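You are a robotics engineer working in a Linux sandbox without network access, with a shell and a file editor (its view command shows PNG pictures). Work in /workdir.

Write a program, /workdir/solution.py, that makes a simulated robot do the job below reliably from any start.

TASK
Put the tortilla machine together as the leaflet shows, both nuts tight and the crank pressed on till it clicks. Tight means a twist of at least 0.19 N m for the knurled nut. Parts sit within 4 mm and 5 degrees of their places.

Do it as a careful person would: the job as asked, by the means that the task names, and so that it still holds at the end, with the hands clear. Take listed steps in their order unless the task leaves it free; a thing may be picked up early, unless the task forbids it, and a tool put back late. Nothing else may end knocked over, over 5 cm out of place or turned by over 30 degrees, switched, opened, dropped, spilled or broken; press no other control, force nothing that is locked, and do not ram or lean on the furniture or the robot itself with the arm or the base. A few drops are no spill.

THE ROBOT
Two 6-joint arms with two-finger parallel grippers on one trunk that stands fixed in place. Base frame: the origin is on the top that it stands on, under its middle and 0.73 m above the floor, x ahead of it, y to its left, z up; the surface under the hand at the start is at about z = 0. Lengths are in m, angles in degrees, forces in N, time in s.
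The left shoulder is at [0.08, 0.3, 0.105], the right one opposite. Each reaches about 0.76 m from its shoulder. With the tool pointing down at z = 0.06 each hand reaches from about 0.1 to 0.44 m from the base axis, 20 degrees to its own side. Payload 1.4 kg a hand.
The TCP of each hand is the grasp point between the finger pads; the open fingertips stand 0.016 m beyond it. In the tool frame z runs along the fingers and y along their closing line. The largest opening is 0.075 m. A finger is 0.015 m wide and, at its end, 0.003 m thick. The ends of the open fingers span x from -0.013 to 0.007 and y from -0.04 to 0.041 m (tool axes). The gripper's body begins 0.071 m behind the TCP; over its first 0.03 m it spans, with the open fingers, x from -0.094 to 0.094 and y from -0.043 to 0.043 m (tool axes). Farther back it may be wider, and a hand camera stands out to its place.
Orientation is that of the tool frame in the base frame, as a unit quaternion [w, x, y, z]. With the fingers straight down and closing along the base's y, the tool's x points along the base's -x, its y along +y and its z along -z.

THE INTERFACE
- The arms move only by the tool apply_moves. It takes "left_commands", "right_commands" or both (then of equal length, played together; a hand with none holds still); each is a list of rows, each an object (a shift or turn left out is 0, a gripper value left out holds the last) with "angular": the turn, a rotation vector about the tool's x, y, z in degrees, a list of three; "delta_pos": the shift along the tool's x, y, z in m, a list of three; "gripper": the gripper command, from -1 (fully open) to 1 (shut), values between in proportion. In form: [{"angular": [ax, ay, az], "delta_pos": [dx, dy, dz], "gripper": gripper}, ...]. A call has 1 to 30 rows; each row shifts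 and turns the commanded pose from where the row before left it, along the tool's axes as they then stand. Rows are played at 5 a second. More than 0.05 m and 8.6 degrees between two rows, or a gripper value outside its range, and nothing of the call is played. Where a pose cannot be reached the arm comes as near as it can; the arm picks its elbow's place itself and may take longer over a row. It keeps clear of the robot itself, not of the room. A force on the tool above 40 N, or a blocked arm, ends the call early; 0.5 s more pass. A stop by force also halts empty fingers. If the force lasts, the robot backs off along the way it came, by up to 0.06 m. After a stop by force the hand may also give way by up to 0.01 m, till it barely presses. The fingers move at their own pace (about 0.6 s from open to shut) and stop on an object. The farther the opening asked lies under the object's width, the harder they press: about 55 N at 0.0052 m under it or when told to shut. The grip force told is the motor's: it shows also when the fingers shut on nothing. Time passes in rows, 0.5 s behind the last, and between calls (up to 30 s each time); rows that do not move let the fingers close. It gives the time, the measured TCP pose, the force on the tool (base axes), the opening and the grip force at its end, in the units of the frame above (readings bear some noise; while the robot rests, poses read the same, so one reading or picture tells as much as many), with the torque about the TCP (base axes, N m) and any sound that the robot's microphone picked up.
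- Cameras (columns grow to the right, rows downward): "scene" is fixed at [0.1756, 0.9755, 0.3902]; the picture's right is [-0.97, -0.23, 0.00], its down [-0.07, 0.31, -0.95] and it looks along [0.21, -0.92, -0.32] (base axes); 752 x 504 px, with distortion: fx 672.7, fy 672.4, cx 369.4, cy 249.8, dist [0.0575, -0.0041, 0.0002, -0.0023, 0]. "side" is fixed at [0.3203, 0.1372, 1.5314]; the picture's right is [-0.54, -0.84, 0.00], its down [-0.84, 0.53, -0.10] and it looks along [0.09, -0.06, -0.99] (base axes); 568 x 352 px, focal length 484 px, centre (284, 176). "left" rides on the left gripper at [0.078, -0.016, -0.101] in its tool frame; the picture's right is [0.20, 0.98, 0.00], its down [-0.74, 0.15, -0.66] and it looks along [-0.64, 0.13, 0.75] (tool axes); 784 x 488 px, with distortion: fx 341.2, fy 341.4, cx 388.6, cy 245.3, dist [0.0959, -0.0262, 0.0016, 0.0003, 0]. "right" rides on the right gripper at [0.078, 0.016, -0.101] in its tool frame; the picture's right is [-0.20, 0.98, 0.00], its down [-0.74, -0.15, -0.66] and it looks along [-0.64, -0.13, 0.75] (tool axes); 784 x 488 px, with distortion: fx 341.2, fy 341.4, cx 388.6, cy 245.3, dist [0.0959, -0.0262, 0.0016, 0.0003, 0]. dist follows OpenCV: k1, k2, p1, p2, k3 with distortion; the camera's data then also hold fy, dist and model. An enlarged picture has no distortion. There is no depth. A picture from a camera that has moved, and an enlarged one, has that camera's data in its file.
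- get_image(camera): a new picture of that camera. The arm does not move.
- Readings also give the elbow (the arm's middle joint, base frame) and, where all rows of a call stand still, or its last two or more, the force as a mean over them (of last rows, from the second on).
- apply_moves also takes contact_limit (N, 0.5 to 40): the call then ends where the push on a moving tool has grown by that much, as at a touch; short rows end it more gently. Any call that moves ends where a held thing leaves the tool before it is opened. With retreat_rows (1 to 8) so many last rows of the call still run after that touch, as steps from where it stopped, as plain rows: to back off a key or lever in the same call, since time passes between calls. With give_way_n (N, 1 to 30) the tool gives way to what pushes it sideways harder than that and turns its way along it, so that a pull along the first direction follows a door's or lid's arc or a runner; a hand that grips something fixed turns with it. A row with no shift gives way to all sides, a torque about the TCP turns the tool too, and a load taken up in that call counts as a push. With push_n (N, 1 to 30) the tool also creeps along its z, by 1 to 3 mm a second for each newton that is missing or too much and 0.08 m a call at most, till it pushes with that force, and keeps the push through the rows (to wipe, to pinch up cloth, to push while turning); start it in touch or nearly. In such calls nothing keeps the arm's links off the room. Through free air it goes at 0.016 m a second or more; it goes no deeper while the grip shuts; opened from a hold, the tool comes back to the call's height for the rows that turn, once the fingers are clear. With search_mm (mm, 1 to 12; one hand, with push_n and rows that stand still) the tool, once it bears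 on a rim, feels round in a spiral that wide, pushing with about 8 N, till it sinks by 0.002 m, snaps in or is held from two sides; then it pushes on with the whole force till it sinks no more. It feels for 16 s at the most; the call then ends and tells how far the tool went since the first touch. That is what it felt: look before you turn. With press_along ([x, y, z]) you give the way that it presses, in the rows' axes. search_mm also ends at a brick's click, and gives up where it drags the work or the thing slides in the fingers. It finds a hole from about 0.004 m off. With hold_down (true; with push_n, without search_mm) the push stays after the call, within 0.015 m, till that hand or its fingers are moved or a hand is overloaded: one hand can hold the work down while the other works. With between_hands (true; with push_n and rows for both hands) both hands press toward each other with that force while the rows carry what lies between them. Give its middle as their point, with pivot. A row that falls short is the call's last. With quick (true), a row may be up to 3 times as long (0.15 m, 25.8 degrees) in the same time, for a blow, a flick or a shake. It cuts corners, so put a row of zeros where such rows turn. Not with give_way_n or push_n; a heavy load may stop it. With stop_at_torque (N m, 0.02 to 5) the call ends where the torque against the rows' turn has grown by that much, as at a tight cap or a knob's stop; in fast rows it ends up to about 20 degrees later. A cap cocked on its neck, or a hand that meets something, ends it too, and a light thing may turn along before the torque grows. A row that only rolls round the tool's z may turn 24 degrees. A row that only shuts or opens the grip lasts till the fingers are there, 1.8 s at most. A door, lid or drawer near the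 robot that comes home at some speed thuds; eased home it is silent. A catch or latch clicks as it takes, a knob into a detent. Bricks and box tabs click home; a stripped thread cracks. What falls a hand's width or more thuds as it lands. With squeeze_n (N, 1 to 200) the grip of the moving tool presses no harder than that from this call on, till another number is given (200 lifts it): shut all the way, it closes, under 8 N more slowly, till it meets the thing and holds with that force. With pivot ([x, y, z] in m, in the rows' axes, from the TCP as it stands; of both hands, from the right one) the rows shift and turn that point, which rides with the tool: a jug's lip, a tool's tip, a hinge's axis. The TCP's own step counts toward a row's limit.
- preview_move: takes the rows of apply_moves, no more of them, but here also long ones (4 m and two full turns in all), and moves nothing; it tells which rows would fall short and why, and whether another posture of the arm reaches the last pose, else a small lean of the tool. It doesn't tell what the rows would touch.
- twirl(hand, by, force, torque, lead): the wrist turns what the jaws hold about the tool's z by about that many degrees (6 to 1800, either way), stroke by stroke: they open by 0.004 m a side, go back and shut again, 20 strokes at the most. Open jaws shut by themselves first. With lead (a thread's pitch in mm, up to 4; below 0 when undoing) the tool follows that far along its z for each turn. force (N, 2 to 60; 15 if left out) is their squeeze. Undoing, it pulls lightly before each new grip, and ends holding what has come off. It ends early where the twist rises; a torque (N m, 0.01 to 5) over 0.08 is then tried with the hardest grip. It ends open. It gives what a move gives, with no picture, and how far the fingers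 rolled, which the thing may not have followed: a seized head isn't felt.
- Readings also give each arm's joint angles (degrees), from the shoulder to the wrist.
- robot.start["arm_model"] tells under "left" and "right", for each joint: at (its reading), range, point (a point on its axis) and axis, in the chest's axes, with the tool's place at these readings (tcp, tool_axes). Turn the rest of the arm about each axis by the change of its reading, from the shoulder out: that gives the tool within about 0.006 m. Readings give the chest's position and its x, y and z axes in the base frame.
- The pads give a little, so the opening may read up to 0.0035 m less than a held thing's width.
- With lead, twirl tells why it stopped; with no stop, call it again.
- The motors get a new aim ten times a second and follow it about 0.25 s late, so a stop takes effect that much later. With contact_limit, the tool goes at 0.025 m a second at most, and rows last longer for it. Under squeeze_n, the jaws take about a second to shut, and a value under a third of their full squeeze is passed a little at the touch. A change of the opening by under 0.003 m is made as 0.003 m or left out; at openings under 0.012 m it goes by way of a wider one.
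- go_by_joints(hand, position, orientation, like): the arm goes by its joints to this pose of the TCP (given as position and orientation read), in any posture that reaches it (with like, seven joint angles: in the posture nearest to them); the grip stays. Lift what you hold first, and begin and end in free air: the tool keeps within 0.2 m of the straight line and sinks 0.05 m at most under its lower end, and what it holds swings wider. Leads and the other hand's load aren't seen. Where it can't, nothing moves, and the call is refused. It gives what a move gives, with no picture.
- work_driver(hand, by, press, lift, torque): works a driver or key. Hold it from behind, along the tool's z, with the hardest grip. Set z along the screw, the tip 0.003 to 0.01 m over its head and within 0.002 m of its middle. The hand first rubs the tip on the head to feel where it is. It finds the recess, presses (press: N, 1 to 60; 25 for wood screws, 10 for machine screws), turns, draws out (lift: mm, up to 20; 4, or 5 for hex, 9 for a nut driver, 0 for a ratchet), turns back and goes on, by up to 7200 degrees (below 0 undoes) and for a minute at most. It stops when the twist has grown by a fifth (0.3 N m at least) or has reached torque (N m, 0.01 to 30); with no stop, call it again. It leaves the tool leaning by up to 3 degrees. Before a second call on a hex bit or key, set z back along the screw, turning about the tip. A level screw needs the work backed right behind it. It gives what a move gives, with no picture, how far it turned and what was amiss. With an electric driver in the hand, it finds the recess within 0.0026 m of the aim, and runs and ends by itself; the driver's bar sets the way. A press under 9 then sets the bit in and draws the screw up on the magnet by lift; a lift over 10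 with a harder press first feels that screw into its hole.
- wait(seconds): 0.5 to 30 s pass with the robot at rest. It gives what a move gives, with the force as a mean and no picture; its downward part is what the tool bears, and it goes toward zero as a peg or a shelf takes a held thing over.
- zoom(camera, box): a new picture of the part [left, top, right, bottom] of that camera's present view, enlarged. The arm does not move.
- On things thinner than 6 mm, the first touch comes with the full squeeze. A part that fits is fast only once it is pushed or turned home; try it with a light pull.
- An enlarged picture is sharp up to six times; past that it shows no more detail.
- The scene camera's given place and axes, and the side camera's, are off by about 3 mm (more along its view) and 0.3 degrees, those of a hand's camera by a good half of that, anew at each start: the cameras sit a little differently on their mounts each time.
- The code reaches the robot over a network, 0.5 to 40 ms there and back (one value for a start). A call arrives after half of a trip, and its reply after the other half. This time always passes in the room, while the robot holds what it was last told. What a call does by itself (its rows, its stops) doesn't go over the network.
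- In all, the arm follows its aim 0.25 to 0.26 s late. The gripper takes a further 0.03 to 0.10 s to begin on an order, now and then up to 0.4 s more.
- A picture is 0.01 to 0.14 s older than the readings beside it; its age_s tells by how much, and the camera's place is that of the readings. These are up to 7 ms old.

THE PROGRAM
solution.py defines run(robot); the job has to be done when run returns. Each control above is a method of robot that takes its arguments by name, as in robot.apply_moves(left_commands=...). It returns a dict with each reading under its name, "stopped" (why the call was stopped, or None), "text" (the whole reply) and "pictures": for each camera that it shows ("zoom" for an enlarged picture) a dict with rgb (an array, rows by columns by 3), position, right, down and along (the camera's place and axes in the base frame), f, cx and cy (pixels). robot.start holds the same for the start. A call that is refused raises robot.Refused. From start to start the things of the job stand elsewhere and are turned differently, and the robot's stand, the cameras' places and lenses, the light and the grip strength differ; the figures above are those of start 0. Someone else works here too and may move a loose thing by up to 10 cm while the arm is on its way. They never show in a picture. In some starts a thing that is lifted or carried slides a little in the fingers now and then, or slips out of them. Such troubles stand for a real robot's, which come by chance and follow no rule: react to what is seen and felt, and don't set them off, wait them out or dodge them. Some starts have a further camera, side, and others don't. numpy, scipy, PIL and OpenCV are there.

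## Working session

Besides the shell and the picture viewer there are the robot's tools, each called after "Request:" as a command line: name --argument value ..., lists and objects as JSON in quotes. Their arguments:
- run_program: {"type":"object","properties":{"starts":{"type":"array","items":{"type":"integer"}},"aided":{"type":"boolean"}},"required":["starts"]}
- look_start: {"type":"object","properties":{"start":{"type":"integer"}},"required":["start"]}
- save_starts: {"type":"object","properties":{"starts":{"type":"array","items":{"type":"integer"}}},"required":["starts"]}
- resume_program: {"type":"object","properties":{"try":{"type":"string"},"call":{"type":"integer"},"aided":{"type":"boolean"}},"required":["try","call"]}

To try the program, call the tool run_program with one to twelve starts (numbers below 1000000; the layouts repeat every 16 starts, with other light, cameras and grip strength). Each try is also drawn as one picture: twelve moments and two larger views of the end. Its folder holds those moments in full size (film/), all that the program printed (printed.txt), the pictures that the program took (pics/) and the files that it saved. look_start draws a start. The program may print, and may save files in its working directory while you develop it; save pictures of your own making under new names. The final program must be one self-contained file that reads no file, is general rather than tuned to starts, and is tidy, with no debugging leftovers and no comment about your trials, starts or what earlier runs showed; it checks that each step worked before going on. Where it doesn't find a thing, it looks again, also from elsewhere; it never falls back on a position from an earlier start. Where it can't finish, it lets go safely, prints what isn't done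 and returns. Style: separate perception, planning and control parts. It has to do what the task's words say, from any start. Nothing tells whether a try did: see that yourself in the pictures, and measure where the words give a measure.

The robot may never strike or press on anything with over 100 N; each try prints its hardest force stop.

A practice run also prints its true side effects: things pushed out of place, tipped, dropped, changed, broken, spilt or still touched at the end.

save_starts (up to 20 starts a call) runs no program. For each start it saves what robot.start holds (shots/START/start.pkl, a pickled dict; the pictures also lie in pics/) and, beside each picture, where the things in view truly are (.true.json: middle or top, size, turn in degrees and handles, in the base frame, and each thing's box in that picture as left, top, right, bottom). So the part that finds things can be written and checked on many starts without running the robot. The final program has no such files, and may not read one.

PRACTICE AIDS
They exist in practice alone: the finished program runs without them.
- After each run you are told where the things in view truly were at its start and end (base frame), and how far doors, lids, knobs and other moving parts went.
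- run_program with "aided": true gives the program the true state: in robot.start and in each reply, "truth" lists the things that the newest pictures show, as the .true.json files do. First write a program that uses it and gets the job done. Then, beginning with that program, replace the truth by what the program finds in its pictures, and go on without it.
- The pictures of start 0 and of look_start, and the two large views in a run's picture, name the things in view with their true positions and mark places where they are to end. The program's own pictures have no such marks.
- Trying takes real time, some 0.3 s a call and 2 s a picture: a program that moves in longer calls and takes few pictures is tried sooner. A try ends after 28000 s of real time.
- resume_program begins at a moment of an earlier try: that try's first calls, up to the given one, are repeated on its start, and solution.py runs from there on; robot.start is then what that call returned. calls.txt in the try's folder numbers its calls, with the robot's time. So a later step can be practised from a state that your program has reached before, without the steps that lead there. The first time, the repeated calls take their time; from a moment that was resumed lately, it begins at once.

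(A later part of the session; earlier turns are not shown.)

```bash
cd /workdir && cat src/i_job.py
```

```text
# =============================================================================
# Control: handling single parts
# =============================================================================

class Lost(Trouble):
    """A part is not where it was believed to be."""

    def __init__(self, thing, symptom="is not where it was"):
        super().__init__(f"the {thing.kind.name} {symptom}")
        self.thing = thing


class Jammed(Trouble):
    """A part does not go into its seat."""


class Worker:
    """Looks for parts, takes them and sets them into seats."""

    PARK = np.array([-30, -8, 92, 83, 90, 0.0])
    OUTLOOKS = np.array([[50, -19, 110, 85, 90, 0], [60, -8, 92, 83, 90, 0], [38, 6, 83, 84, 90, 0],
                         [20, -8, 92, 83, 90, 0], [5, 5, 84, 84, 90, 0], [-28, 6, 83, 84, 90, 0],
                         [-25, -19, 110, 85, 90, 0], [-25, -8, 92, 83, 90, 0]], float)
    ASIDE = np.array([9, 0, 0, 0, 8, 25.0])
    LEVEL = {"left": np.array([50, -30, 85, 68, 90, 0.0]), "right": np.array([12, -30, 85, 68, 90, 0.0])}
    MOVED, NUDGED = spread(7, 7, 2, 1, 1, 7), spread(2.5, 2.5, 0.1, 0.05, 0.05, 1)
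    SLID, UNSURE = spread(5, 0.5, 5, 2, 8, 2), spread(3, 3, 5, 3, 3, 3)

    def __init__(self, robot):
        self.world = World(robot.start)
        self.sight = Sight(self.world, robot.start)
        self.hands = Hands(robot, self.world)
        self.shunned, self.grasp, self.last_seen = set(), None, np.array([0.3, 0.0, 0.0])

    @property
    def frame(self):
        return self.world.all(FRAME)[0]

    # --- moving and looking ---

    def move(self, hand, q, opening=None):
        """Brings a hand to joint angles by a free way."""
        space, widest = Space(self.world, hand, self.world.load(hand)), max(opening or 0, self.world.tools[hand].opening)
        self.hands.travel(hand, space.path(self.hands.wish[hand], q, widest), opening)

    def park(self, hand):
        """Takes a hand aside, unless it holds something."""
        if stride(self.hands.wish[hand], self.PARK) > 40 * MM and self.world.load(hand) is None:
            self.move(hand, self.PARK)

    def go(self, hand, q, opening=None):
        """Parks the other hand and moves this one."""
        self.park(other_hand(hand))
        self.move(hand, q, opening)

    def look(self, hand, thing=None, slack=None):
        """Takes a picture; tells whether it shows the thing where it is believed to be, or within the slack."""
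        view = self.sight.view(hand, self.hands.picture(hand))
        found = self.sight.track_all(hand, view, thing, slack)
        return found is not None and found.taken

    def spot(self, hand, thing, slack):
        """Looks at a thing near a hand, if need be from the other side; tells whether it was seen."""
        if self.look(hand, thing, slack):
            return True
        other = other_hand(hand)
        before = self.hands.wish[other]
        seen = self.post_lookout(other, thing) and self.look(other, thing, slack)
        self.move(other, before)
        return seen

    def confirm(self, hand, thing, slack):
        if not self.spot(hand, thing, slack):
            raise Lost(thing)

    def look_again(self, thing):
        """Looks at a thing from above on either side; tells whether it was seen."""
        self.world.loosen(thing, self.UNSURE)
        seen = False
        for hand in HANDS:
            self.park(other_hand(hand))
            seen |= self.post_lookout(hand, thing) and self.look(hand, thing)
        return seen

    def shot(self, hand, q):
        self.go(hand, q, 0.0)
        picture = self.hands.picture(hand)
        self.sight.calibrate(hand, picture)
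        view = self.sight.view(hand, picture)
        self.sight.track_all(hand, view)
        return Shot(self.sight, hand, view)

    def survey(self):
        """Looks over the whole table and finds the frame and the parts."""
        for hand, tool in self.world.tools.items():
            self.hands.travel(hand, [np.r_[tool.q[0], -2, 88, 82, 90, 0], self.PARK], 0.0)
        shots = [[self.shot(hand, q) for q in (self.LEVEL[hand], *self.OUTLOOKS)] for hand in HANDS]
        self.sight.discover_missing([shot for series in shots for shot in series[1:]])
        if not self.world.all(FRAME):
            self.sight.discover_missing([self.shot(hand, q + self.ASIDE) for hand in HANDS for q in self.OUTLOOKS])
        if not self.world.all(FRAME):
            raise Trouble("the frame is not to be seen")
        self.sight.discover_rack([series[0] for series in shots])
        if self.world.rack is None:
            self.sight.discover_rack([self.shot(hand, self.LEVEL[hand] - [18, 4, 0, 0, 0, 0]) for hand in HANDS])
        if self.sight.missing():
            self.sweep([])

    def search(self, near):
        """Looks for what is missing, first about a point and then all over the table."""
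        views, shots = viewpoints(self.world, near), []
        for count, reach, proof in ((3, 0.16, 0.45), (4, 0.3, 0.6)):
            shots += [self.shot(*view) for view in sorted(itertools.islice(views, count), key=lambda view: (view[0], view[1][0]))]
            self.sight.discover_missing(shots, [np.clip([c - reach, c + reach], *ends) for c, ends in zip(near, TABLE)], proof)
            if not self.sight.missing():
                return
        self.sweep(shots[::3], 5)

    def sweep(self, shots, count=8):
        """Looks over the whole table for what is missing, from new places."""
        for hand in HANDS:
            postures = DICE.permutation(self.OUTLOOKS + DICE.uniform(-1, 1, self.OUTLOOKS.shape) * self.ASIDE)[:count]
            shots += [self.shot(hand, q) for q in sorted(postures, key=first)
                      if Space(self.world, hand, alone=True).room(q, 0.0) > 10 * MM]
        self.sight.discover_missing(shots)

    # --- taking ---

    def approach(self, thing, seat, grips=None, choose=choose_grasp):
        """Brings a hand near a thing and makes sure where it lies; returns the grasp."""
        for _ in range(4):
            grasp = choose(self.world, thing, seat, grips, self.shunned)
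            if grasp is None:
                return None
            tool, planned = self.world.tools[grasp.hand], self.world.between(self.frame, thing)[0]
            self.go(grasp.hand, tool.joints_at(grasp.poses(tool, thing)[2]), grasp.opening)
            self.find_near(grasp.hand, thing)
            length, angle = gap(planned, self.world.between(self.frame, thing)[0])
            if length < 4 * MM and angle < 6:
                break
        self.hands.glide(grasp.hand, grasp.poses(tool, thing)[1])
        self.find_near(grasp.hand, thing)
        return grasp

    def find_near(self, hand, thing):
        """Looks at a thing before a hand; one that the other hand holds may be largely hidden."""
        if not self.look(hand, thing, self.MOVED / (10 if thing.held else 1)) and not thing.held:
            raise Lost(thing)

    def take(self, thing, grasp):
        """Grips a thing from near by and lifts it, or takes it from the other hand."""
        world, hands, hand = self.world, self.hands, grasp.hand
        tool = world.tools[hand]
        hands.settle(hand, grasp.poses(tool, thing)[1], MM, 1)
        hands.glide(hand, grasp.poses(tool, thing)[0], 4 * MM)
        hands.settle(hand, grasp.poses(tool, thing)[0], MM, 1)
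        if self.sight.stand(thing.kind) is not None:
            world.attach(self.sight.stand(thing.kind), None)
        lifted = grasp.poses(tool, thing)[3]
        opening = hands.set_fingers(hand, 0.0)
        if not grasp.held_at(opening) or opening > grasp.grip.width + 2 * MM:
            self.let_go(hand, thing, grasp.grip)
            raise Lost(thing)
        off = to_twist(inverse(tool.pose) @ thing.pose @ grasp.grip.place) * [1, 0, 1, 0, 1, 0]
        given, self.grasp = thing.held and self.grasp, grasp
        world.reset(thing, from_twist(off) @ inverse(grasp.grip.place),
                    grasp.in_part_axes(spread(0.8, 0.3, 0.8, 1.2, 1.2, 1.2)), tool)
        world.loosen(tool, Tool.REST)
        hands.bear(hand, carry(thing.place, thing.kind.shape.centre), -thing.kind.weight * EZ)
        for other in world.things:
            if other.parent is None and other is not self.frame and gap(other.pose, tool.pose)[0] < 0.3:
                world.loosen(other, in_level_axes(other.pose, self.NUDGED))
        if given:
            self.let_go(given.hand, thing, given.grip)
            self.park(given.hand)
        hands.glide(hand, lifted, 5 * MM)
        self.check_hold(thing, grasp)

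    def check_hold(self, thing, grasp):
        """Looks how the thing now sits in the fingers."""
        self.world.loosen(thing, grasp.in_part_axes(spread(0.3, 0.05, 0.3, 0.2, 0.4, 0.2)))
        if not grasp.held_at(self.world.tools[grasp.hand].opening):
            raise Lost(thing)
        self.spot(grasp.hand, thing, grasp.in_part_axes(self.SLID))

    # --- setting down ---

    def goal(self, thing, seat, grasp, height):
        """The tool's pose at which the thing held is that far from its seat."""
        return seat.pose(self.frame, grasp.variant, height) @ inverse(thing.place)

    def post_lookout(self, hand, thing):
        """Brings the idle hand to where its camera sees a thing from the other side; tells whether it could."""
        q = choose_lookout(self.world, hand, thing)
        if q is not None:
            self.move(hand, q, 0.0)
        return q is not None

    def line_up(self, thing, seat, grasp, watched):
        """Brings the thing held before its seat, looking and correcting until it is in line."""
        for _ in range(3):
            self.hands.settle(grasp.hand, self.goal(thing, seat, grasp, seat.stops[-1]), 0.8 * MM, 2)
            self.check_hold(thing, grasp)
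            if watched:
                self.world.loosen(self.world.tools[grasp.hand], Tool.REST / 2)
                self.look(other_hand(grasp.hand), thing)
            wanted = seat.pose(self.frame, grasp.variant, seat.stops[-1])
            aside = np.linalg.norm(np.cross((thing.pose - wanted)[:3, 3], self.frame.pose[:3, :3] @ seat.way_out))
            if mismatch(thing.kind, thing.pose, wanted) < seat.play and aside < seat.aim:
                break

    def lower(self, thing, seat, grasp, start, end):
        """Moves the thing held toward its seat; returns the height at which it came to rest."""
        tool, way = self.world.tools[grasp.hand], self.frame.pose[:3, :3] @ seat.way_out
        count = int(np.ceil((start - end) / (5 * MM)))
        for height in np.linspace(start, end, count + 1)[1:]:
            goal = self.goal(thing, seat, grasp, height)
            self.hands.glide(grasp.hand, goal, 2.5 * MM, pressing=True)
            lag = (tool.pose[:3, 3] - goal[:3, 3]) @ way
            if lag > 2.8 * MM:
                break
        return height + lag

    def wiggle(self, thing, seat, grasp, height):
        """Presses lightly and circles until the thing sinks; tells whether it did."""
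        tool, way = self.world.tools[grasp.hand], self.frame.pose[:3, :3] @ unit(seat.way_out)
        first_axis = unit(np.cross(way, [1, 0.3, 0.2]))
        pressed = self.goal(thing, seat, grasp, height - 4 * MM)
        for radius in np.array([1.5, 2.7, 4, 5.5]) * MM:
            turns = [turn(*angle * way)[:3, :3] for angle in range(0, 361, 36)]
            ring = [pose(radius * axes @ first_axis) @ pressed for axes in turns]
            self.hands.play(grasp.hand, tool.joints_at(np.array(ring + [pressed])), pressing=True)
            if (tool.pose[:3, 3] - pressed[:3, 3]) @ way < 2 * MM:
                return True
        return False

    def insert(self, thing, seat, grasp):
        """Brings the thing held from before its seat into it."""
        watched = not self.sight.saw_machine and self.post_lookout(other_hand(grasp.hand), thing)
        for _ in range(4):
            self.line_up(thing, seat, grasp, watched)
            height = self.lower(thing, seat, grasp, seat.stops[-1], grasp.release - MM)
            for _ in range(3):
                if height < grasp.release + seat.play or not self.wiggle(thing, seat, grasp, height):
                    break
                height = self.lower(thing, seat, grasp, height - 2 * MM, grasp.release - MM)
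            self.hands.relax(grasp.hand)
            self.check_hold(thing, grasp)
            leeway = seat.play + (1.5 if height < grasp.release + seat.play else 0.4) * MM
            if mismatch(thing.kind, thing.pose, seat.pose(self.frame, grasp.variant, grasp.release)) < leeway:
                return
            self.hands.glide(grasp.hand, self.goal(thing, seat, grasp, seat.stops[-1]), 4 * MM)
            watched = watched or self.post_lookout(other_hand(grasp.hand), thing)
        raise Jammed(f"the {seat.name} does not go in")

    def press(self, thing, seat, grasp):
        """Presses the thing held into its seat, ever harder, until it clicks."""
        hands, hand, clicks = self.hands, grasp.hand, self.hands.clicks
        way = self.frame.pose[:3, :3] @ seat.way_out
        q = self.world.tools[hand].joints_at(self.goal(thing, seat, grasp, -2 * MM))

        def press_with(force):
            hands.bear(hand, thing.place[:3, 3], force * way - thing.kind.weight * EZ)
            hands.play(hand, [q] * 2, pressing=True, lead=False)

        with contextlib.suppress(Trouble):
            for hardest in range(2, 30, 2):
                press_with(hardest)
                if hands.clicks > clicks:
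                    break
            for force in range(hardest - 6, 0, -6):
                press_with(force)
        hands.bear(hand, carry(thing.place, thing.kind.shape.centre), -thing.kind.weight * EZ)
        hands.relax(hand)
        if hands.clicks == clicks:
            raise Trouble(f"the {seat.name} does not click")

    def let_go(self, hand, thing, grip):
        """Opens the fingers as far as there is room, and draws the hand back."""
        tool, space = self.world.tools[hand], Space(self.world, hand, without=[thing])
        openings = [grip.width + spare * MM for spare in (11, 8, 6)]
        opening = next((wide for wide in openings if space.room(tool.q, wide) > 1.5 * MM), grip.width + 4 * MM)
        self.hands.bear(hand)
        self.hands.play(hand, [self.hands.wish[hand]] * 4, opening, pressing=True)
        self.world.loosen(tool, Tool.REST)
        self.withdraw(hand)

    def withdraw(self, hand):
        tool = self.world.tools[hand]
        back = np.array([tool.pose @ shift(z=-step * MM) for step in (6, 12, 18, 25, 32)])
        self.hands.play(hand, tool.joints_at(leaned(tool, back, tool.pose[:3, 3], 12)))

    def bring(self, thing, seat):
        """Takes a thing and leaves it in a seat; tells whether there was a way to do so."""
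        grasp = self.approach(thing, seat)
        if grasp is not None:
            self.take(thing, grasp)
            self.leave(thing, seat, grasp)
        return grasp is not None

    def hand_over(self, thing, seat):
< truncated lines 304-346 >
...pening = hands.world.tools[self.hand], self.grip.width + 7 * MM

    def poses(self, angles, rise=0.0):
        middle = upright(self.nut.pose, self.nut.pose[2, 3] + rise)
        return np.array([middle @ turn(z=angle) @ self.grip.place for angle in angles])

    def above(self, share=0.0):
        """Joint angles from which the hand goes down onto the nut, that share of the way along the arc."""
        start = self.poses([self.arc[int(share * (len(self.arc) - 1))]])
        return self.tool.joints_at(leaned(self.tool, start @ shift(z=-22 * MM), start[0, :3, 3], 12)[0])

    def play(self, opening, poses, **options):
        rows = self.hands.rows(self.hand, self.tool.joints_at(poses), quick=True)
        return self.hands.send(self.hand, [self.hands.finger_row(opening), *rows, {}], quick=True, **options)

    def turn(self):
        """Grips the nut and turns it; tells whether it held out against the twist for tight."""
        return self.play(0.0, self.poses(self.arc[1:]), **({"stop_at_torque": self.TIGHT} if self.sense > 0 else {}))

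    def swing_back(self, lowest):
        """Lets go of the nut and goes back over it to the start of the arc."""
        reached = np.argmin([gap(self.tool.pose, there)[1] for there in self.poses(self.arc)])
        done = self.arc[reached::-1]
        self.nut.place[2, 3] = max(self.nut.place[2, 3] - self.sense * self.PITCH * np.ptp(done) / 360, lowest)
        self.play(self.opening, np.vstack([self.poses(done[:1], 4 * MM), self.poses(done[::2], 7 * MM),
                                           *(self.poses(done[-1:], rise * MM) for rise in (7, 3.5, 1))]))
        self.hands.resume_from_reading(self.hand, 0.4)


def misfit(bars, places):
    """How far the hopper's pins would at best be off the holes of the bars, were these at those places."""
    holes = np.array([[-40, 0, 26.7], [40, 0, 26.7]]) * MM
    pins, lies = (np.vstack([carry(place, holes) for place in poses]) for poses in ([bar.home for bar in bars], places))
    return np.linalg.norm((carry(level_fit(pins, lies), pins) - lies)[:, :2], axis=1).max()


def mismatch(kind, place, wanted):
    """How far the farthest corner of a part is from where it is wanted."""
    corners = kind.shape.corners
    return np.linalg.norm(carry(nearest_twin(kind, place, wanted), corners) - carry(wanted, corners), axis=1).max()


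# =============================================================================
# Control: the leaflet's steps
# =============================================================================

class Job(Worker):
    """Puts the machine together step by step, and tries a step again when it goes wrong."""

    ASKEW, PIN_PLAY, TRIES = spread(0.5, 1, 0.1, 0.2, 0.05, 2), 0.75 * MM, 8

    def __init__(self, robot):
        super().__init__(robot)
        self.seats, self.unseen = leaflet(), None

    def spare_part(self, seat):
        """The part, not yet built in, that is easiest to bring to a seat."""
        used = [other.part for other in self.seats]
        if all(thing in used for thing in self.world.all(seat.kind)):
            self.search(self.last_seen)
        things = [thing for thing in self.world.all(seat.kind) if thing not in used]
        if not things:
            raise Trouble(f"no {seat.name} is to be seen")
        things = [thing for thing in things if gap(self.frame.pose @ seat.place, thing.pose)[0] < 30 * MM] or things
        grasps = [choose_grasp(self.world, thing, seat) for thing in things]
        return min(((np.inf if grasp is None else grasp.cost, thing) for grasp, thing in zip(grasps, things)), key=first)

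    def sits(self, thing, seat):
        """Whether a part has got into its seat, or on from there toward its home."""
        place = inverse(seat.offset()) @ self.world.between(self.frame, thing)[0]
        if thing.kind is CRANK:
            place = nearest_twin(WHITE, place, seat.place)
        start = pose(seat.way_out * seat.early[1] * (seat.way_out[2] < 1)) @ seat.place
        off = min(mismatch(thing.kind, place, blend(start, seat.home, share)) for share in np.linspace(0, 1, 30))
        return off < seat.play + 2.5 * MM

    def fit(self, seat):
        cost, thing = self.spare_part(seat)
        if not self.sits(thing, seat):
            if cost > 9 and seat.kind is not GUARD:
                self.bring(thing, lay_by(self.world, thing))
            if not (self.bring(thing, seat)
                    or self.look_again(thing) and (self.bring(thing, seat) or self.hand_over(thing, seat))):
                raise Lost(thing, "cannot be gripped where it seems to lie")
        if not self.sits(thing, seat):
            self.look_again(thing)
        if not self.sits(thing, seat):
            raise Trouble(f"the {seat.name} does not sit right")
        seat.part = thing

    def straighten(self, seat, aside):
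        """Sets a bar straight on its wall, that far to the side, by gripping it where it should lie."""
        bar, hands = seat.part, self.hands
        along = (seat.lie() - seat.home)[0, 3]
        there = seat.only(seat.home, shift(along, aside) @ seat.home @ inverse(seat.lie()) @ bar.place, EZ)
        grasp = self.approach(bar, there)
        if grasp is None:
            return
        hands.glide(grasp.hand, there.pose(self.frame, grasp.variant) @ grasp.grip.place, 4 * MM)
        self.look(grasp.hand, bar)
        hands.settle(grasp.hand, there.pose(self.frame, grasp.variant) @ grasp.grip.place, 0.3 * MM)
        hands.set_fingers(grasp.hand, 0.0)
        self.let_go(grasp.hand, bar, grasp.grip)
        bar.place = there.place @ grasp.variant
        self.world.loosen(bar, self.ASKEW)
        self.look(grasp.hand, bar, 4 * self.ASKEW)

    def screw_down(self, seat, bar):
        """Runs a nut down its stud until it is tight, and looks from two sides how the bar then lies."""
        nut, strokes, resisted = seat.part, Strokes(self.hands, seat.part, 1), 0
        self.go(strokes.hand, strokes.above(), strokes.opening)
        for count in range(30):
            low = (nut.place - seat.home)[2, 3] < 2.2 * MM
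            if count % 3 == 0 or low and not resisted:
                self.world.loosen(bar, self.ASKEW / 4)
                self.confirm(strokes.hand, nut, spread(1, 1, 2, 2, 2, 0.1))
                self.world.loosen(nut, spread(0.05, 0.05, 0.6, 0.1, 0.1, 0.01))
            if count == 0:
                self.hands.glide(strokes.hand, strokes.poses(strokes.arc[:1], MM)[0], 5 * MM)
            resisted = resisted + 1 if strokes.turn() and low else 0
            if resisted == 2:
                break
            strokes.swing_back(seat.home[2, 3])
        else:
            raise Trouble("the nut does not get tight")
        self.let_go(strokes.hand, nut, strokes.grip)
        self.world.loosen(bar, self.ASKEW / 4)
        self.look(strokes.hand, bar, 6 * self.ASKEW)
        for share in (0.5, 1.0):
            self.move(strokes.hand, strokes.above(share))
            self.look(strokes.hand, bar)

    def slacken(self, seat):
        """Undoes a nut by about a turn."""
        strokes = Strokes(self.hands, seat.part, -1)
        self.go(strokes.hand, strokes.above(), strokes.opening)
        self.confirm(strokes.hand, seat.part, spread(1, 1, 2, 2, 2, 0.1))
        self.hands.glide(strokes.hand, strokes.poses(strokes.arc[:1], MM)[0], 5 * MM)
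        for _ in range(2):
            strokes.turn()
            strokes.swing_back(seat.home[2, 3])
        self.withdraw(strokes.hand)

    def tighten(self, seat):
        """Tightens a nut, with its bar lying so that the hopper's pins will find their holes."""
        bars = sorted((other for other in self.seats if other.kind is BAR), key=lambda bar: gap(bar.home, seat.home)[0])
        fixed, aim = any(other.done for other in self.seats if other.kind is NUT), None
        for corrections_left in (2, 1, 0):
            self.screw_down(seat, bars[0].part)
            aside = np.clip((bars[fixed].lie() - bars[fixed].home)[1, 3], -0.7 * MM, 0.7 * MM)
            places = [bars[0].lie(), bars[1].lie() if fixed else shift(y=aside) @ bars[1].home]
            if misfit(bars, places) < self.PIN_PLAY / np.sqrt(seat.tries) or not corrections_left:
                return
            drift = 0.0 if aim is None else (places[0] - bars[0].home)[1, 3] - aim
            aim = np.clip(aside * fixed - drift, -1.5 * MM, 1.5 * MM)
            self.slacken(seat)
            self.straighten(bars[0], aim)

    def push(self, seat, point, direction):
        """Pushes a part against the stop at its home, with the shut fingers on a point (mm) of it."""
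        thing, hands = seat.part, self.hands
        home = seat.only(seat.home, pose(seat.home[:3, 3], thing.place[:3, :3]), -direction)
        grasp = self.approach(thing, home, pokes(thing.kind, point, direction))
        if grasp is None:
            raise Trouble(f"there is no room to push the {seat.name}")
        hand, tool, way = grasp.hand, self.world.tools[grasp.hand], self.frame.pose[:3, :3] @ direction
        start = thing.pose @ grasp.grip.place
        length = (home.pose(self.frame, grasp.variant) - thing.pose)[:3, 3] @ way
        hands.settle(hand, pose(-4 * MM * way) @ start, MM, 1)
        for depth in np.linspace(0, length + 3 * MM, 2 + int(abs(length) / (5 * MM))):
            hands.glide(hand, pose(depth * way) @ start, 2.5 * MM, pressing=True)
            if depth - (tool.pose - start)[:3, 3] @ way > 4 * MM:
                break
        hands.relax(hand)
        pushed = pose(direction * ((tool.pose - start)[:3, 3] @ way)) @ thing.place
        self.world.reset(thing, upright(pushed, seat.home[2, 3]), spread(2, 2, 0.2, 0.2, 0.2, 1.5), self.frame)
        hands.glide(hand, pose(-5 * MM * way) @ tool.pose, 4 * MM)
        self.withdraw(hand)
        self.confirm(hand, thing, spread(5, 5, 0.3, 0.3, 0.3, 3))
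        if (seat.home - thing.place)[:3, 3] @ direction > 2.2 * MM:
            raise Trouble(f"the {seat.name} is not yet at its stop")

    def step(self, seat):
        if seat.part is None:
            self.fit(seat)
        if seat.kind is NUT:
            self.tighten(seat)
        elif seat.kind is SLIDE:
            self.push(seat, (-61.8, 0, 17), EX)

    def lose(self, thing):
        self.last_seen = thing.pose[:3, 3]
        self.world.forget(thing)
        for seat in self.seats:
            if seat.part is thing:
                seat.part, seat.done = None, False

    def free_hand(self, seat=None):
        """Gets rid of the part in the hand: at its seat once more, the next time at a lay-by, at last by feel alone."""
        grasp = self.grasp
        thing = grasp and self.world.load(grasp.hand)
        if thing is None:
            return
        if grasp.held_at(self.hands.set_fingers(grasp.hand, 0.0)):
            grasp.failures += 1
            place, put = self.way_to_leave(thing, seat if grasp.failures == 1 else None)
            if grasp.failures <= 2:
                self.leave(thing, place, put)
                return
            self.go(grasp.hand, self.world.tools[grasp.hand].joints_at(self.goal(thing, place, put, place.stops[0])))
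            self.lower(thing, place, put, place.stops[0], 0.0)
            self.let_go(grasp.hand, thing, grasp.grip)
        self.hands.bear(grasp.hand)
        if seat and seat.kind is thing.kind and gap(seat.pose(self.frame, grasp.variant), thing.pose)[0] < 40 * MM:
            self.world.reset(thing, seat.offset() @ seat.place @ grasp.variant, World.FLOOR, self.frame)
            self.unseen = thing
        else:
            self.lose(thing)

    def way_to_leave(self, thing, seat):
        """The seat, or else a lay-by, that the part held can be brought to, and how."""
        put = seat and seat.kind is thing.kind and choose_put(self.world, thing, seat, self.grasp)
        if put:
            return seat, put
        self.shunned.add((self.grasp.hand, self.grasp.grip))
        stand = self.sight.stand(thing.kind) if self.grasp.failures <= 2 else None
        for rest in [0, *range(len(thing.kind.rests))]:
            place, stand = lay_by(self.world, thing, stand, rest), None
            put = choose_put(self.world, thing, place, self.grasp)
            if put is not None:
                return place, put
        raise Trouble(f"there is no place to set the {thing.kind.name} down")

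    def attempt(self, seat):
        """Tries one step once, after clearing up what the last try left behind."""
        seat.tries += 1
        try:
            self.free_hand(seat)
            if self.unseen is not None and not (self.unseen.parent is self.frame and self.look_again(self.unseen)):
                self.lose(self.unseen)
            self.unseen = None
            if seat is self.next_seat():
                self.step(seat)
                seat.done = True
        except (Trouble, np.linalg.LinAlgError) as trouble:
            print(f"{seat.name}: {trouble}")
            if isinstance(trouble, Lost) and not trouble.thing.held:
                self.unseen = trouble.thing
            elif isinstance(trouble, Jammed) and seat.kind is HOPPER and self.grasp.failures == 1:
                for other in self.seats:
                    other.done &= other.kind is not NUT

    def next_seat(self):
        return next((seat for seat in self.seats if not seat.done), None)

    def assemble(self):
        """Works on the first step that is not done, until all are or one has been tried too often."""
        while self.next_seat() is not None and self.next_seat().tries < self.TRIES:
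            self.attempt(self.next_seat())
        return self.next_seat() is None

    def inspect(self):
        """Looks at the machine from both sides and notes the parts that have left their seats."""
        for seat in self.seats:
            self.world.loosen(seat.part, spread(1, 1, 1, 0.5, 0.5, 0.5))
        for hand in HANDS:
            middle = carry(self.frame.pose, FRAME.shape.centre)
            self.go(hand, min(self.OUTLOOKS, key=lambda q: blindness(self.world, hand, q, middle)), 0.0)
            self.look(hand)
        for seat in self.seats:
            seat.done = self.sits(seat.part, seat)

    def finish(self):
        """Sets down what a hand still holds and takes both hands clear."""
        for action in [self.free_hand] * 3 + [functools.partial(self.move, hand, self.PARK) for hand in HANDS]:
            try:
                action()
            except Trouble as trouble:
                print(trouble)

    def carry_out(self):
        """Does the whole job; returns the names of the parts that are not in place."""
        try:
            self.survey()
            if self.assemble():
                self.inspect()
        except Trouble as trouble:
            print(trouble)
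        self.finish()
        return [seat.name for seat in self.seats if not seat.done]


def run(robot):
    undone = Job(robot).carry_out()
    print("Not done: " + ", ".join(undone) if undone else "The tortilla machine is put together.")
```

```bash
cd /workdir && sed -n 300,350p src/i_job.py; cat src/f_sight.py
```

```text
            self.leave(thing, seat, grasp)
        return grasp is not None

    def hand_over(self, thing, seat):
        """Lifts a thing that lies awkwardly and holds it out for the other hand to bring; tells whether there was a way."""
        grasp = self.approach(thing, seat, lifting_grips_of(thing.kind), choose_relay)
        if grasp is None:
            return False
        self.take(thing, grasp)
        self.move(grasp.hand, self.world.tools[grasp.hand].joints_at(grasp.meeting @ inverse(thing.place)))
        self.check_hold(thing, grasp)
        return self.bring(thing, seat)

    def leave(self, thing, seat, grasp):
        """Leaves the thing held in a seat, where it drops the last bit or, on a shaft, swings down."""
        self.go(grasp.hand, self.world.tools[grasp.hand].joints_at(self.goal(thing, seat, grasp, seat.stops[0])))
        self.check_hold(thing, grasp)
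        self.hands.settle(grasp.hand, self.goal(thing, seat, grasp, seat.stops[0]), 1.5 * MM, 1)
        try:
            self.insert(thing, seat, grasp)
            if seat.snaps:
                self.press(thing, seat, grasp)
        except Trouble:
            self.hands.glide(grasp.hand, self.goal(thing, seat, grasp, seat.stops[0]), 4 * MM)
            raise
        self.world.attach(thing, self.frame)
        self.world.loosen(thing, spread(1, 1, 1, 1.5, 1.5, 1.5))
        self.let_go(grasp.hand, thing, grasp.grip)
        if seat.snaps:
            thing.place = pose(thing.place[:3, 3]) @ turn(y=90)
            self.look(grasp.hand, thing, spread(1, 2, 1, 1, 15, 1))
        else:
            thing.place = shift(z=(seat.place @ grasp.variant - thing.place)[2, 3]) @ thing.place
            self.confirm(grasp.hand, thing, spread(2, 2, 3, 3, 3, 3))


class Strokes:
    """Turns a nut on its stud, down (sense 1) or up (-1), along the widest arc that a hand has room for."""

    PITCH, TIGHT = 1.0 * MM, 0.27

    def __init__(self, hands, nut, sense):
        self.hand, self.grip, arc = choose_stroke(hands.world, nut)
        if len(arc) < 6:
            raise Trouble("there is no room to turn the nut")
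        self.hands, self.nut, self.sense, self.arc = hands, nut, sense, arc[::2 * sense]
        self.tool, self.opening = hands.world.tools[self.hand], self.grip.width + 7 * MM

    def poses(self, angles, rise=0.0):
        middle = upright(self.nut.pose, self.nut.pose[2, 3] + rise)
        return np.array([middle @ turn(z=angle) @ self.grip.place for angle in angles])


# =============================================================================
# Perception: finding things and keeping track of them
# =============================================================================

TABLE = ((0.08, 0.66), (-0.72, 0.72))
WALL = ((0.74, 0.9), (-0.7, 0.1), (-0.007, 0.01))
WANTED = {FRAME: 1, SLIDE: 1, BLUE: 1, HOPPER: 1, GUARD: 1, WHITE: 1, LID: 1, BAR: 2, NUT: 2, CRANK: 1}


@functools.lru_cache(maxsize=None)
def gripper_at(millimetres):
    return gripper_shape(millimetres * MM)


def in_level_axes(place, cov):
    """A covariance given in the base's axes, about the pose's origin, in the pose's own axes."""
    back = adjoint(pose(rotation=place[:3, :3].T))
    return back @ cov @ back.T


def first(entry):
    return entry[0]


def upright(place, height):
    return shift(*place[:2, 3], height) @ turn(z=heading(place))


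def nearest_twin(kind, place, like):
    """Of the poses that look the same, the one nearest to another."""
    if kind.axis is not None:
        swing = np.cross(like[:3, kind.axis], place[:3, kind.axis])
        angle = np.arctan2(np.linalg.norm(swing), like[:3, kind.axis] @ place[:3, kind.axis])
        return pose(place[:3, 3], turn(*np.degrees(angle) * unit(swing))[:3, :3] @ like[:3, :3])
    return min((place @ same for same in kind.same), key=lambda twin: gap(twin, like)[1])


class Sight:
    """Reads pictures into the world."""

    FAIR, GOOD, SURE, PROOF = 0.3, 0.4, 0.5, 0.12
    WINDOW = spread(8, 8, 8, 4, 4, 4)

    def __init__(self, world, start):
        self.world, self.casts, self.stands, self.saw_machine = world, {hand: [] for hand in HANDS}, {}, False
        for hand in HANDS:
            self.calibrate(hand, start["pictures"][hand])

    def view(self, hand, picture):
        return View(picture, np.median(self.casts[hand], axis=0) if self.casts[hand] else (1, 1, 1))

    def calibrate(self, hand, picture):
        """The empty fingers show how the camera sits on the hand, and its colour cast."""
        world, view = self.world, View(picture)
        tool, camera = world.tools[hand], world.cameras[hand]
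        fingers = gripper_shape(tool.opening)
        found = match(view, fingers, world.between(camera, tool)[0], world.doubt(camera, tool) + World.FLOOR)
        if found.merit > self.SURE and world.surprise(camera, tool, found) < 5:
            world.learn(camera, tool, found)
        place = world.between(camera, tool)[0]
        spots = fingers.spots[facing_spots(fingers, inverse(place)[:3, 3])]
        colours = view.rgb[view.cells(carry(place, spots[in_sight(view, fingers, place, spots, ())]))] + 1.0
        self.casts[hand].append(np.median(colours / colours.mean(axis=1, keepdims=True), axis=0))

    def hands_before(self, hand):
        back = inverse(self.world.cameras[hand].pose)
        margins = {hand: 0.7, other_hand(hand): 3 if self.world.load(other_hand(hand)) else 8}
        return [(gripper_at(round(tool.opening / MM)), back @ tool.pose, margins[name] * MM)
                for name, tool in self.world.tools.items()]

    def things_before(self, camera, but=None):
        return [(thing.kind.shape, inverse(camera) @ thing.pose, 0.3 * MM) for thing in self.world.things
                if thing is not but and thing.kind is not BOARD]

    def fit(self, hand, view, thing, slack=None, loose=None):
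        """Matches a thing where it is expected; with slack, the thing or the loose body may have shifted that much."""
        world, camera = self.world, self.world.cameras[hand]
        covers = self.hands_before(hand) + self.things_before(camera.pose, thing)
        cov = np.linalg.inv(np.linalg.inv(world.doubt(camera, thing) + 4 * thing.kind.floor) + np.linalg.inv(self.WINDOW))
        lever = adjoint(inverse(world.between(loose or thing, thing)[0]))
        covs = [cov] if slack is None else [cov + share * lever @ slack @ lever.T for share in (0.15, 1)]
        return max((match(view, thing.kind.shape, world.between(camera, thing)[0], cov, covers, True) for cov in covs),
                   key=lambda found: found.evidence)

    def track(self, hand, view, thing, slack=None, loose=None):
        """Takes in where a picture shows a thing, if that is credible; the slack is used only where it pays."""
        world, camera = self.world, self.world.cameras[hand]
        found, least = self.fit(hand, view, thing), self.FAIR if thing.held else self.GOOD

        def likely(candidate):
            return candidate.credible(least) and world.surprise(camera, thing, candidate) < 5

        if slack is not None and found.length > 60:
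            wide = self.fit(hand, view, thing, slack, loose)
            if wide.credible(least) and (wide.evidence > found.evidence + 25 or not likely(found)):
                found = wide
                if world.surprise(camera, thing, found) > 2.5:
                    world.loosen(loose or thing, slack)
        if likely(found):
            world.learn(camera, thing, found)
            found.taken = True
        return found

    def anchor(self, hand, view, members):
        """Places a hand by that member of the machine which its picture shows best; returns it, or None."""
        tool = self.world.tools[hand]
        for slack, least in ((None, 0.6), (6 * Tool.REST, 0.5)):
            fits = [(self.fit(hand, view, thing, slack, tool), thing) for thing in members]
            evidence, thing = max(((found.evidence * (found.merit > least), thing) for found, thing in fits),
                                  key=first, default=(0, None))
            if evidence > 60 and self.track(hand, view, thing, slack, tool).taken:
                return thing
        return None

    def track_all(self, hand, view, sought=None, slack=None):
        """Tracks the things in view, the machine first; returns the match of the one sought."""
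        back, near = inverse(self.world.cameras[hand].pose), []
        for thing in sorted(self.world.things, key=lambda thing: -thing.kind.shape.radius):
            middle = carry(back @ thing.pose, thing.kind.shape.centre)
            if thing is not sought and (thing.kind is FRAME or middle[2] > 0
                                        and np.linalg.norm(middle) < (0.5 if sought is None else 0.3)):
                near.append(thing)
        anchor = self.anchor(hand, view, [thing for thing in near if FRAME in (thing.kind, thing.parent and thing.parent.kind)])
        self.saw_machine, found = anchor is not None, sought and self.track(hand, view, sought, slack)
        for thing in near:
            if thing is not anchor:
                self.track(hand, view, thing)
        return found

    def register(self, shots):
        """Places the cameras of earlier pictures by the things known so far."""
        world = self.world
        now = {hand: forward(hand, tool.q) for hand, tool in world.tools.items()}
        for shot in nearest_first(shots, carry(world.all(FRAME)[0].pose, FRAME.shape.centre)):
            world.follow(shot.hand, shot.read)
            self.track_all(shot.hand, shot.view)
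            shot.camera, shot.doubt = world.cameras[shot.hand].pose, world.doubt(None, world.cameras[shot.hand])
        for hand, read in now.items():
            world.follow(hand, read)

    def discover(self, shots, kind, rests, area=TABLE, proof=PROOF):
        """Searches pictures for one more thing of a kind, and believes it if they agree on it."""
        guesses = []
        for shot in shots:
            shot.covers = shot.hands + self.things_before(shot.camera)
            free = shot.view.free_of([cover[:2] for cover in shot.covers])
            guesses += [guess for rest in rests for guess in scan(shot.view, shot.camera, kind, rest, area, free)]
        guesses = [(score, place) for score, place in guesses if not self.taken(kind, place)]
        votes = [score + sum(s ** 3 for s, other in guesses if alike(kind, place, other, 1.6)) for score, place in guesses]
        chosen = []
        for k in np.argsort(votes)[::-1]:
            if len(chosen) < 3 + len(rests) and not any(alike(kind, guesses[k][1], other) for other in chosen):
                chosen.append(guesses[k][1])
        if not chosen:
            return None
        evidence, place, cov = self.refine(shots, kind, chosen)
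        if evidence < proof or self.taken(kind, place):
            return None
        if kind is FRAME:
            return self.world.add(kind, upright(place, 0), spread(30, 30, 0.1, 0.05, 0.05, 10))
        return self.add(kind, place, 2 * cov + in_level_axes(place, spread(2.5, 2.5, 1, 0.2, 0.2, 1)))

    def refine(self, shots, kind, guesses):
        """The best of the guesses, also turned about, laid flat or back in its stand, as verify gives it."""
        def weight(result):
            height = self.hover(kind, result[1])
            return result[0] * (1 - 0.5 * ramp(abs(height), 2.5 * MM, 6 * MM) - 0.4 * ramp(height, -6 * MM, -12 * MM))

        tilt = 0.3 if kind is FRAME or kind in STORED.values() else max(5, np.degrees(3.5 * MM / kind.shape.radius))
        best = max((verify(shots, kind, place, tilt) for place in guesses), key=weight)
        if len(kind.same) == 1:
            reverse = best[1] @ (at(z=20) @ turn(x=180) if kind is NUT else turn(*180 * best[1][2, :3]))
            best = max(best, verify(shots, kind, reverse, tilt), key=weight)
        if tilt > 1 and abs(best[1][2, 2]) > 0.7:
            spot = shift(*carry(best[1], kind.shape.centre)[:2]) @ turn(z=heading(best[1]))
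            flats = [at(z=level) @ spot @ rest for level in (0, BOARD_TOP) for rest in kind.rests if abs(rest[2, 2]) > 0.999]
            evidence, *found = max((verify(shots, kind, flat, 0.7) for flat in flats), key=weight)
            best = max(best, (1.1 * evidence, *found), key=weight)
        return best if self.stand(kind) is None else max(best, verify(shots, kind, self.stand(kind).pose, 0.7), key=first)

    def hover(self, kind, place):
        """How high a part at that place would be above the boards and the table, once the boards are known."""
        corners, boards = carry(place, kind.shape.corners), self.world.all(BOARD)
        over = [np.all(np.abs(carry(inverse(board.pose), corners)) < BOARD.shape.half_size + EZ, axis=1) for board in boards]
        return np.min(corners[:, 2] - BOARD_TOP * MM * np.any(over, axis=0)) if len(boards) == 2 else 0.0

    def add(self, kind, place, cov):
        """A new thing, as uncertain as the frame and by that much more."""
        frame = self.world.all(FRAME)[0]
        thing = self.world.add(kind, inverse(frame.pose) @ place, cov, frame)
        self.world.attach(thing, None)
        return thing

    def discover_boards(self, shots):
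        """Finds the boards in a plan of the table that shows where the pictures saw wood."""
        step, (xs, ys) = 2.5 * MM, TABLE
        grid = np.stack(np.meshgrid(np.arange(*xs, step), np.arange(*ys, step), [BOARD_TOP * MM]), axis=-1)[:, :, 0]
        votes = []
        for shot in shots:
            shot.covers = shot.hands + self.things_before(shot.camera)
            seen = carry(inverse(shot.camera), grid)
            cells = shot.view.cells(seen)
            shown = shot.view.free_of([cover[:2] for cover in shot.covers])[cells] & (seen[..., 2] > 0.05)
            votes.append(shown * (2 * shot.view.tones(["wood"], cells)[0] - 1) / np.sum(seen ** 2, axis=-1))
        plan = np.tanh(np.sum(votes, axis=0) / 10).astype(np.float32)
        half = int(BOARD.shape.radius / step) + 1
        outline = BOARD.shape.corners[[0, 2, 6, 4]]
        masks = [cv2.fillConvexPoly(np.zeros((2 * half + 1,) * 2, np.float32),
                                    np.round(carry(turn(z=yaw), outline)[:, :2] / step + half).astype(np.int32), 1)
                 for yaw in range(0, 180, 3)]
        scores = np.array([cv2.filter2D(plan, -1, mask / mask.sum(), borderType=cv2.BORDER_CONSTANT) for mask in masks])
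        for _ in range(5):
            k, row, column = np.unravel_index(scores.argmax(), scores.shape)
            place = shift(*grid[row, column, :2]) @ turn(z=3 * k)
            evidence = verify(shots, BOARD, place, 0.3)[0]
            if evidence > self.PROOF:
                self.add(BOARD, place, spread(2.5, 2.5, 0.1, 0.05, 0.05, 1.5))
            if len(self.world.all(BOARD)) == 2:
                break
            scores[:, np.linalg.norm(grid - grid[row, column], axis=-1) < (0.25 if evidence > self.PROOF else 0.1)] = -1

    def discover_rack(self, shots):
        """Finds the towel rack on the wall behind the table by its rods and dark knobs, in pictures that look level."""
        self.register(shots)
        grid = np.stack(np.meshgrid(*(np.arange(*ends, 0.007) for ends in WALL)), axis=-1).reshape(-1, 3)
        knobs = np.array([solid.corners.mean(axis=0) for solid in RACK.shape.solids if solid.tone == "black"])
        samples, scores = np.tile(sketch(RACK.shape, 160, 15, 90)[0], (len(grid), 1)), 0.0
        for shot in shots:
            view, back = shot.view, inverse(shot.camera)
            free, shifts = view.free_of([cover[:2] for cover in shot.hands]), grid @ back[:3, :3].T
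            dark = cv2.blur(cv2.dilate(view.tones(["black"])[0], np.ones((5, 5))), (7, 7))
            scores += (edge_fit(view, np.where(free, view.edge_map(9), np.nan), RACK.shape, back, samples, shifts)
                       * (1 + seen_mean(np.where(free, dark, np.nan)[view.cells(carry(back, knobs) + shifts[:, None])])))
        evidence, place, _ = max((verify(shots, RACK, pose(grid[k]), 0.3) for k in np.argsort(-scores)[:4]), key=first)
        if scores.max() > 0.65 * len(shots) and evidence > -0.1:
            self.world.rack = upright(place, 0)

    def discover_stored(self, shots, kind):
        """Finds a part that stands in its holder, and notes the holder too."""
        thing = self.discover(shots, STORED[kind], STORED[kind].rests)
        if thing is not None:
            thing.kind = kind
            thing.place = upright(thing.place, thing.place[2, 3])
            self.stands[kind] = self.world.add(STANDS[kind], np.eye(4), World.FLOOR, thing)
        return thing

    def stand(self, kind):
        """The cradle or holder in which that kind of part was found, or None."""
        return self.stands[kind] if self.stands.get(kind) in self.world.things else None

    def missing(self):
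        return [kind for kind, count in WANTED.items() for _ in range(count - len(self.world.all(kind)))]

    def discover_missing(self, shots, area=TABLE, proof=PROOF):
        """Searches the pictures for all that is not yet known, the plainest things first."""
        for kind in self.missing():
            if kind is not FRAME and not self.world.all(FRAME):
                return
            thing = self.discover_stored(shots, kind) if kind in STANDS and self.stand(kind) is None else None
            for rests in [kind.rests] if self.world.all(BOARD) else (kind.rests[:1], kind.rests[1:]):
                if thing is None and rests:
                    thing = self.discover(shots, kind, rests, area, proof)
            if thing is not None and kind in (FRAME, HOPPER) and area is TABLE:
                self.register(shots)
        if not self.world.all(BOARD):
            self.discover_boards(shots)
        self.register(shots)

    def taken(self, kind, place):
        """Whether a known thing already fills that place."""
        middle = carry(place, kind.shape.centre)
        return any(np.linalg.norm(carry(thing.pose, thing.kind.shape.centre) - middle)
                   < 0.35 * min(kind.shape.radius, thing.kind.shape.radius) + 4 * MM
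                   for thing in self.world.things if thing.kind in WANTED)


class Shot:
    """A picture kept for searching, with the camera's place and the hands that block it."""

    def __init__(self, sight, hand, view):
        world = sight.world
        self.hand, self.view, self.read = hand, view, forward(hand, world.tools[hand].q)
        self.camera, self.doubt = world.cameras[hand].pose, world.doubt(None, world.cameras[hand])
        self.hands = self.covers = sight.hands_before(hand)


def nearest_first(shots, point):
    """The pictures in the order of how near and how central they show a point."""
    offsets = [carry(inverse(shot.camera), point) for shot in shots]
    return [shots[k] for k in np.argsort([np.linalg.norm(offset) + np.hypot(*offset[:2]) for offset in offsets])]


def verify(shots, kind, place, tilt):
    """Refines a guess picture by picture; returns the evidence for it, its pose and covariance."""
    cov, evidence = in_level_axes(place, spread(7, 7, 1 if tilt < 1 else 5, tilt, tilt, max(tilt, 7))), 0.0
    for shot in nearest_first(shots, carry(place, kind.shape.centre))[:7]:
        back = inverse(shot.camera)
        lever = adjoint(inverse(place) @ shot.camera)
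        blur = lever @ shot.doubt @ lever.T + World.FLOOR
        found = match(shot.view, kind.shape, back @ place, cov + blur, shot.covers)
        whole = 7 * kind.shape.radius * shot.view.focus[0] / 0.3
        evidence += (found.merit - 0.45) * ramp(found.length, 0.1 * whole, 0.7 * whole)
        if found.merit > 0.4:
            soften = np.linalg.inv(np.eye(6) + found.knowledge @ blur)
            pull = soften @ (found.knowledge @ to_twist(inverse(back @ place) @ found.place) + found.pull)
            cov = np.linalg.inv(np.linalg.inv(cov) + soften @ found.knowledge)
            place = place @ from_twist(cov @ pull)
    return evidence, place, (cov + cov.T) / 2
```

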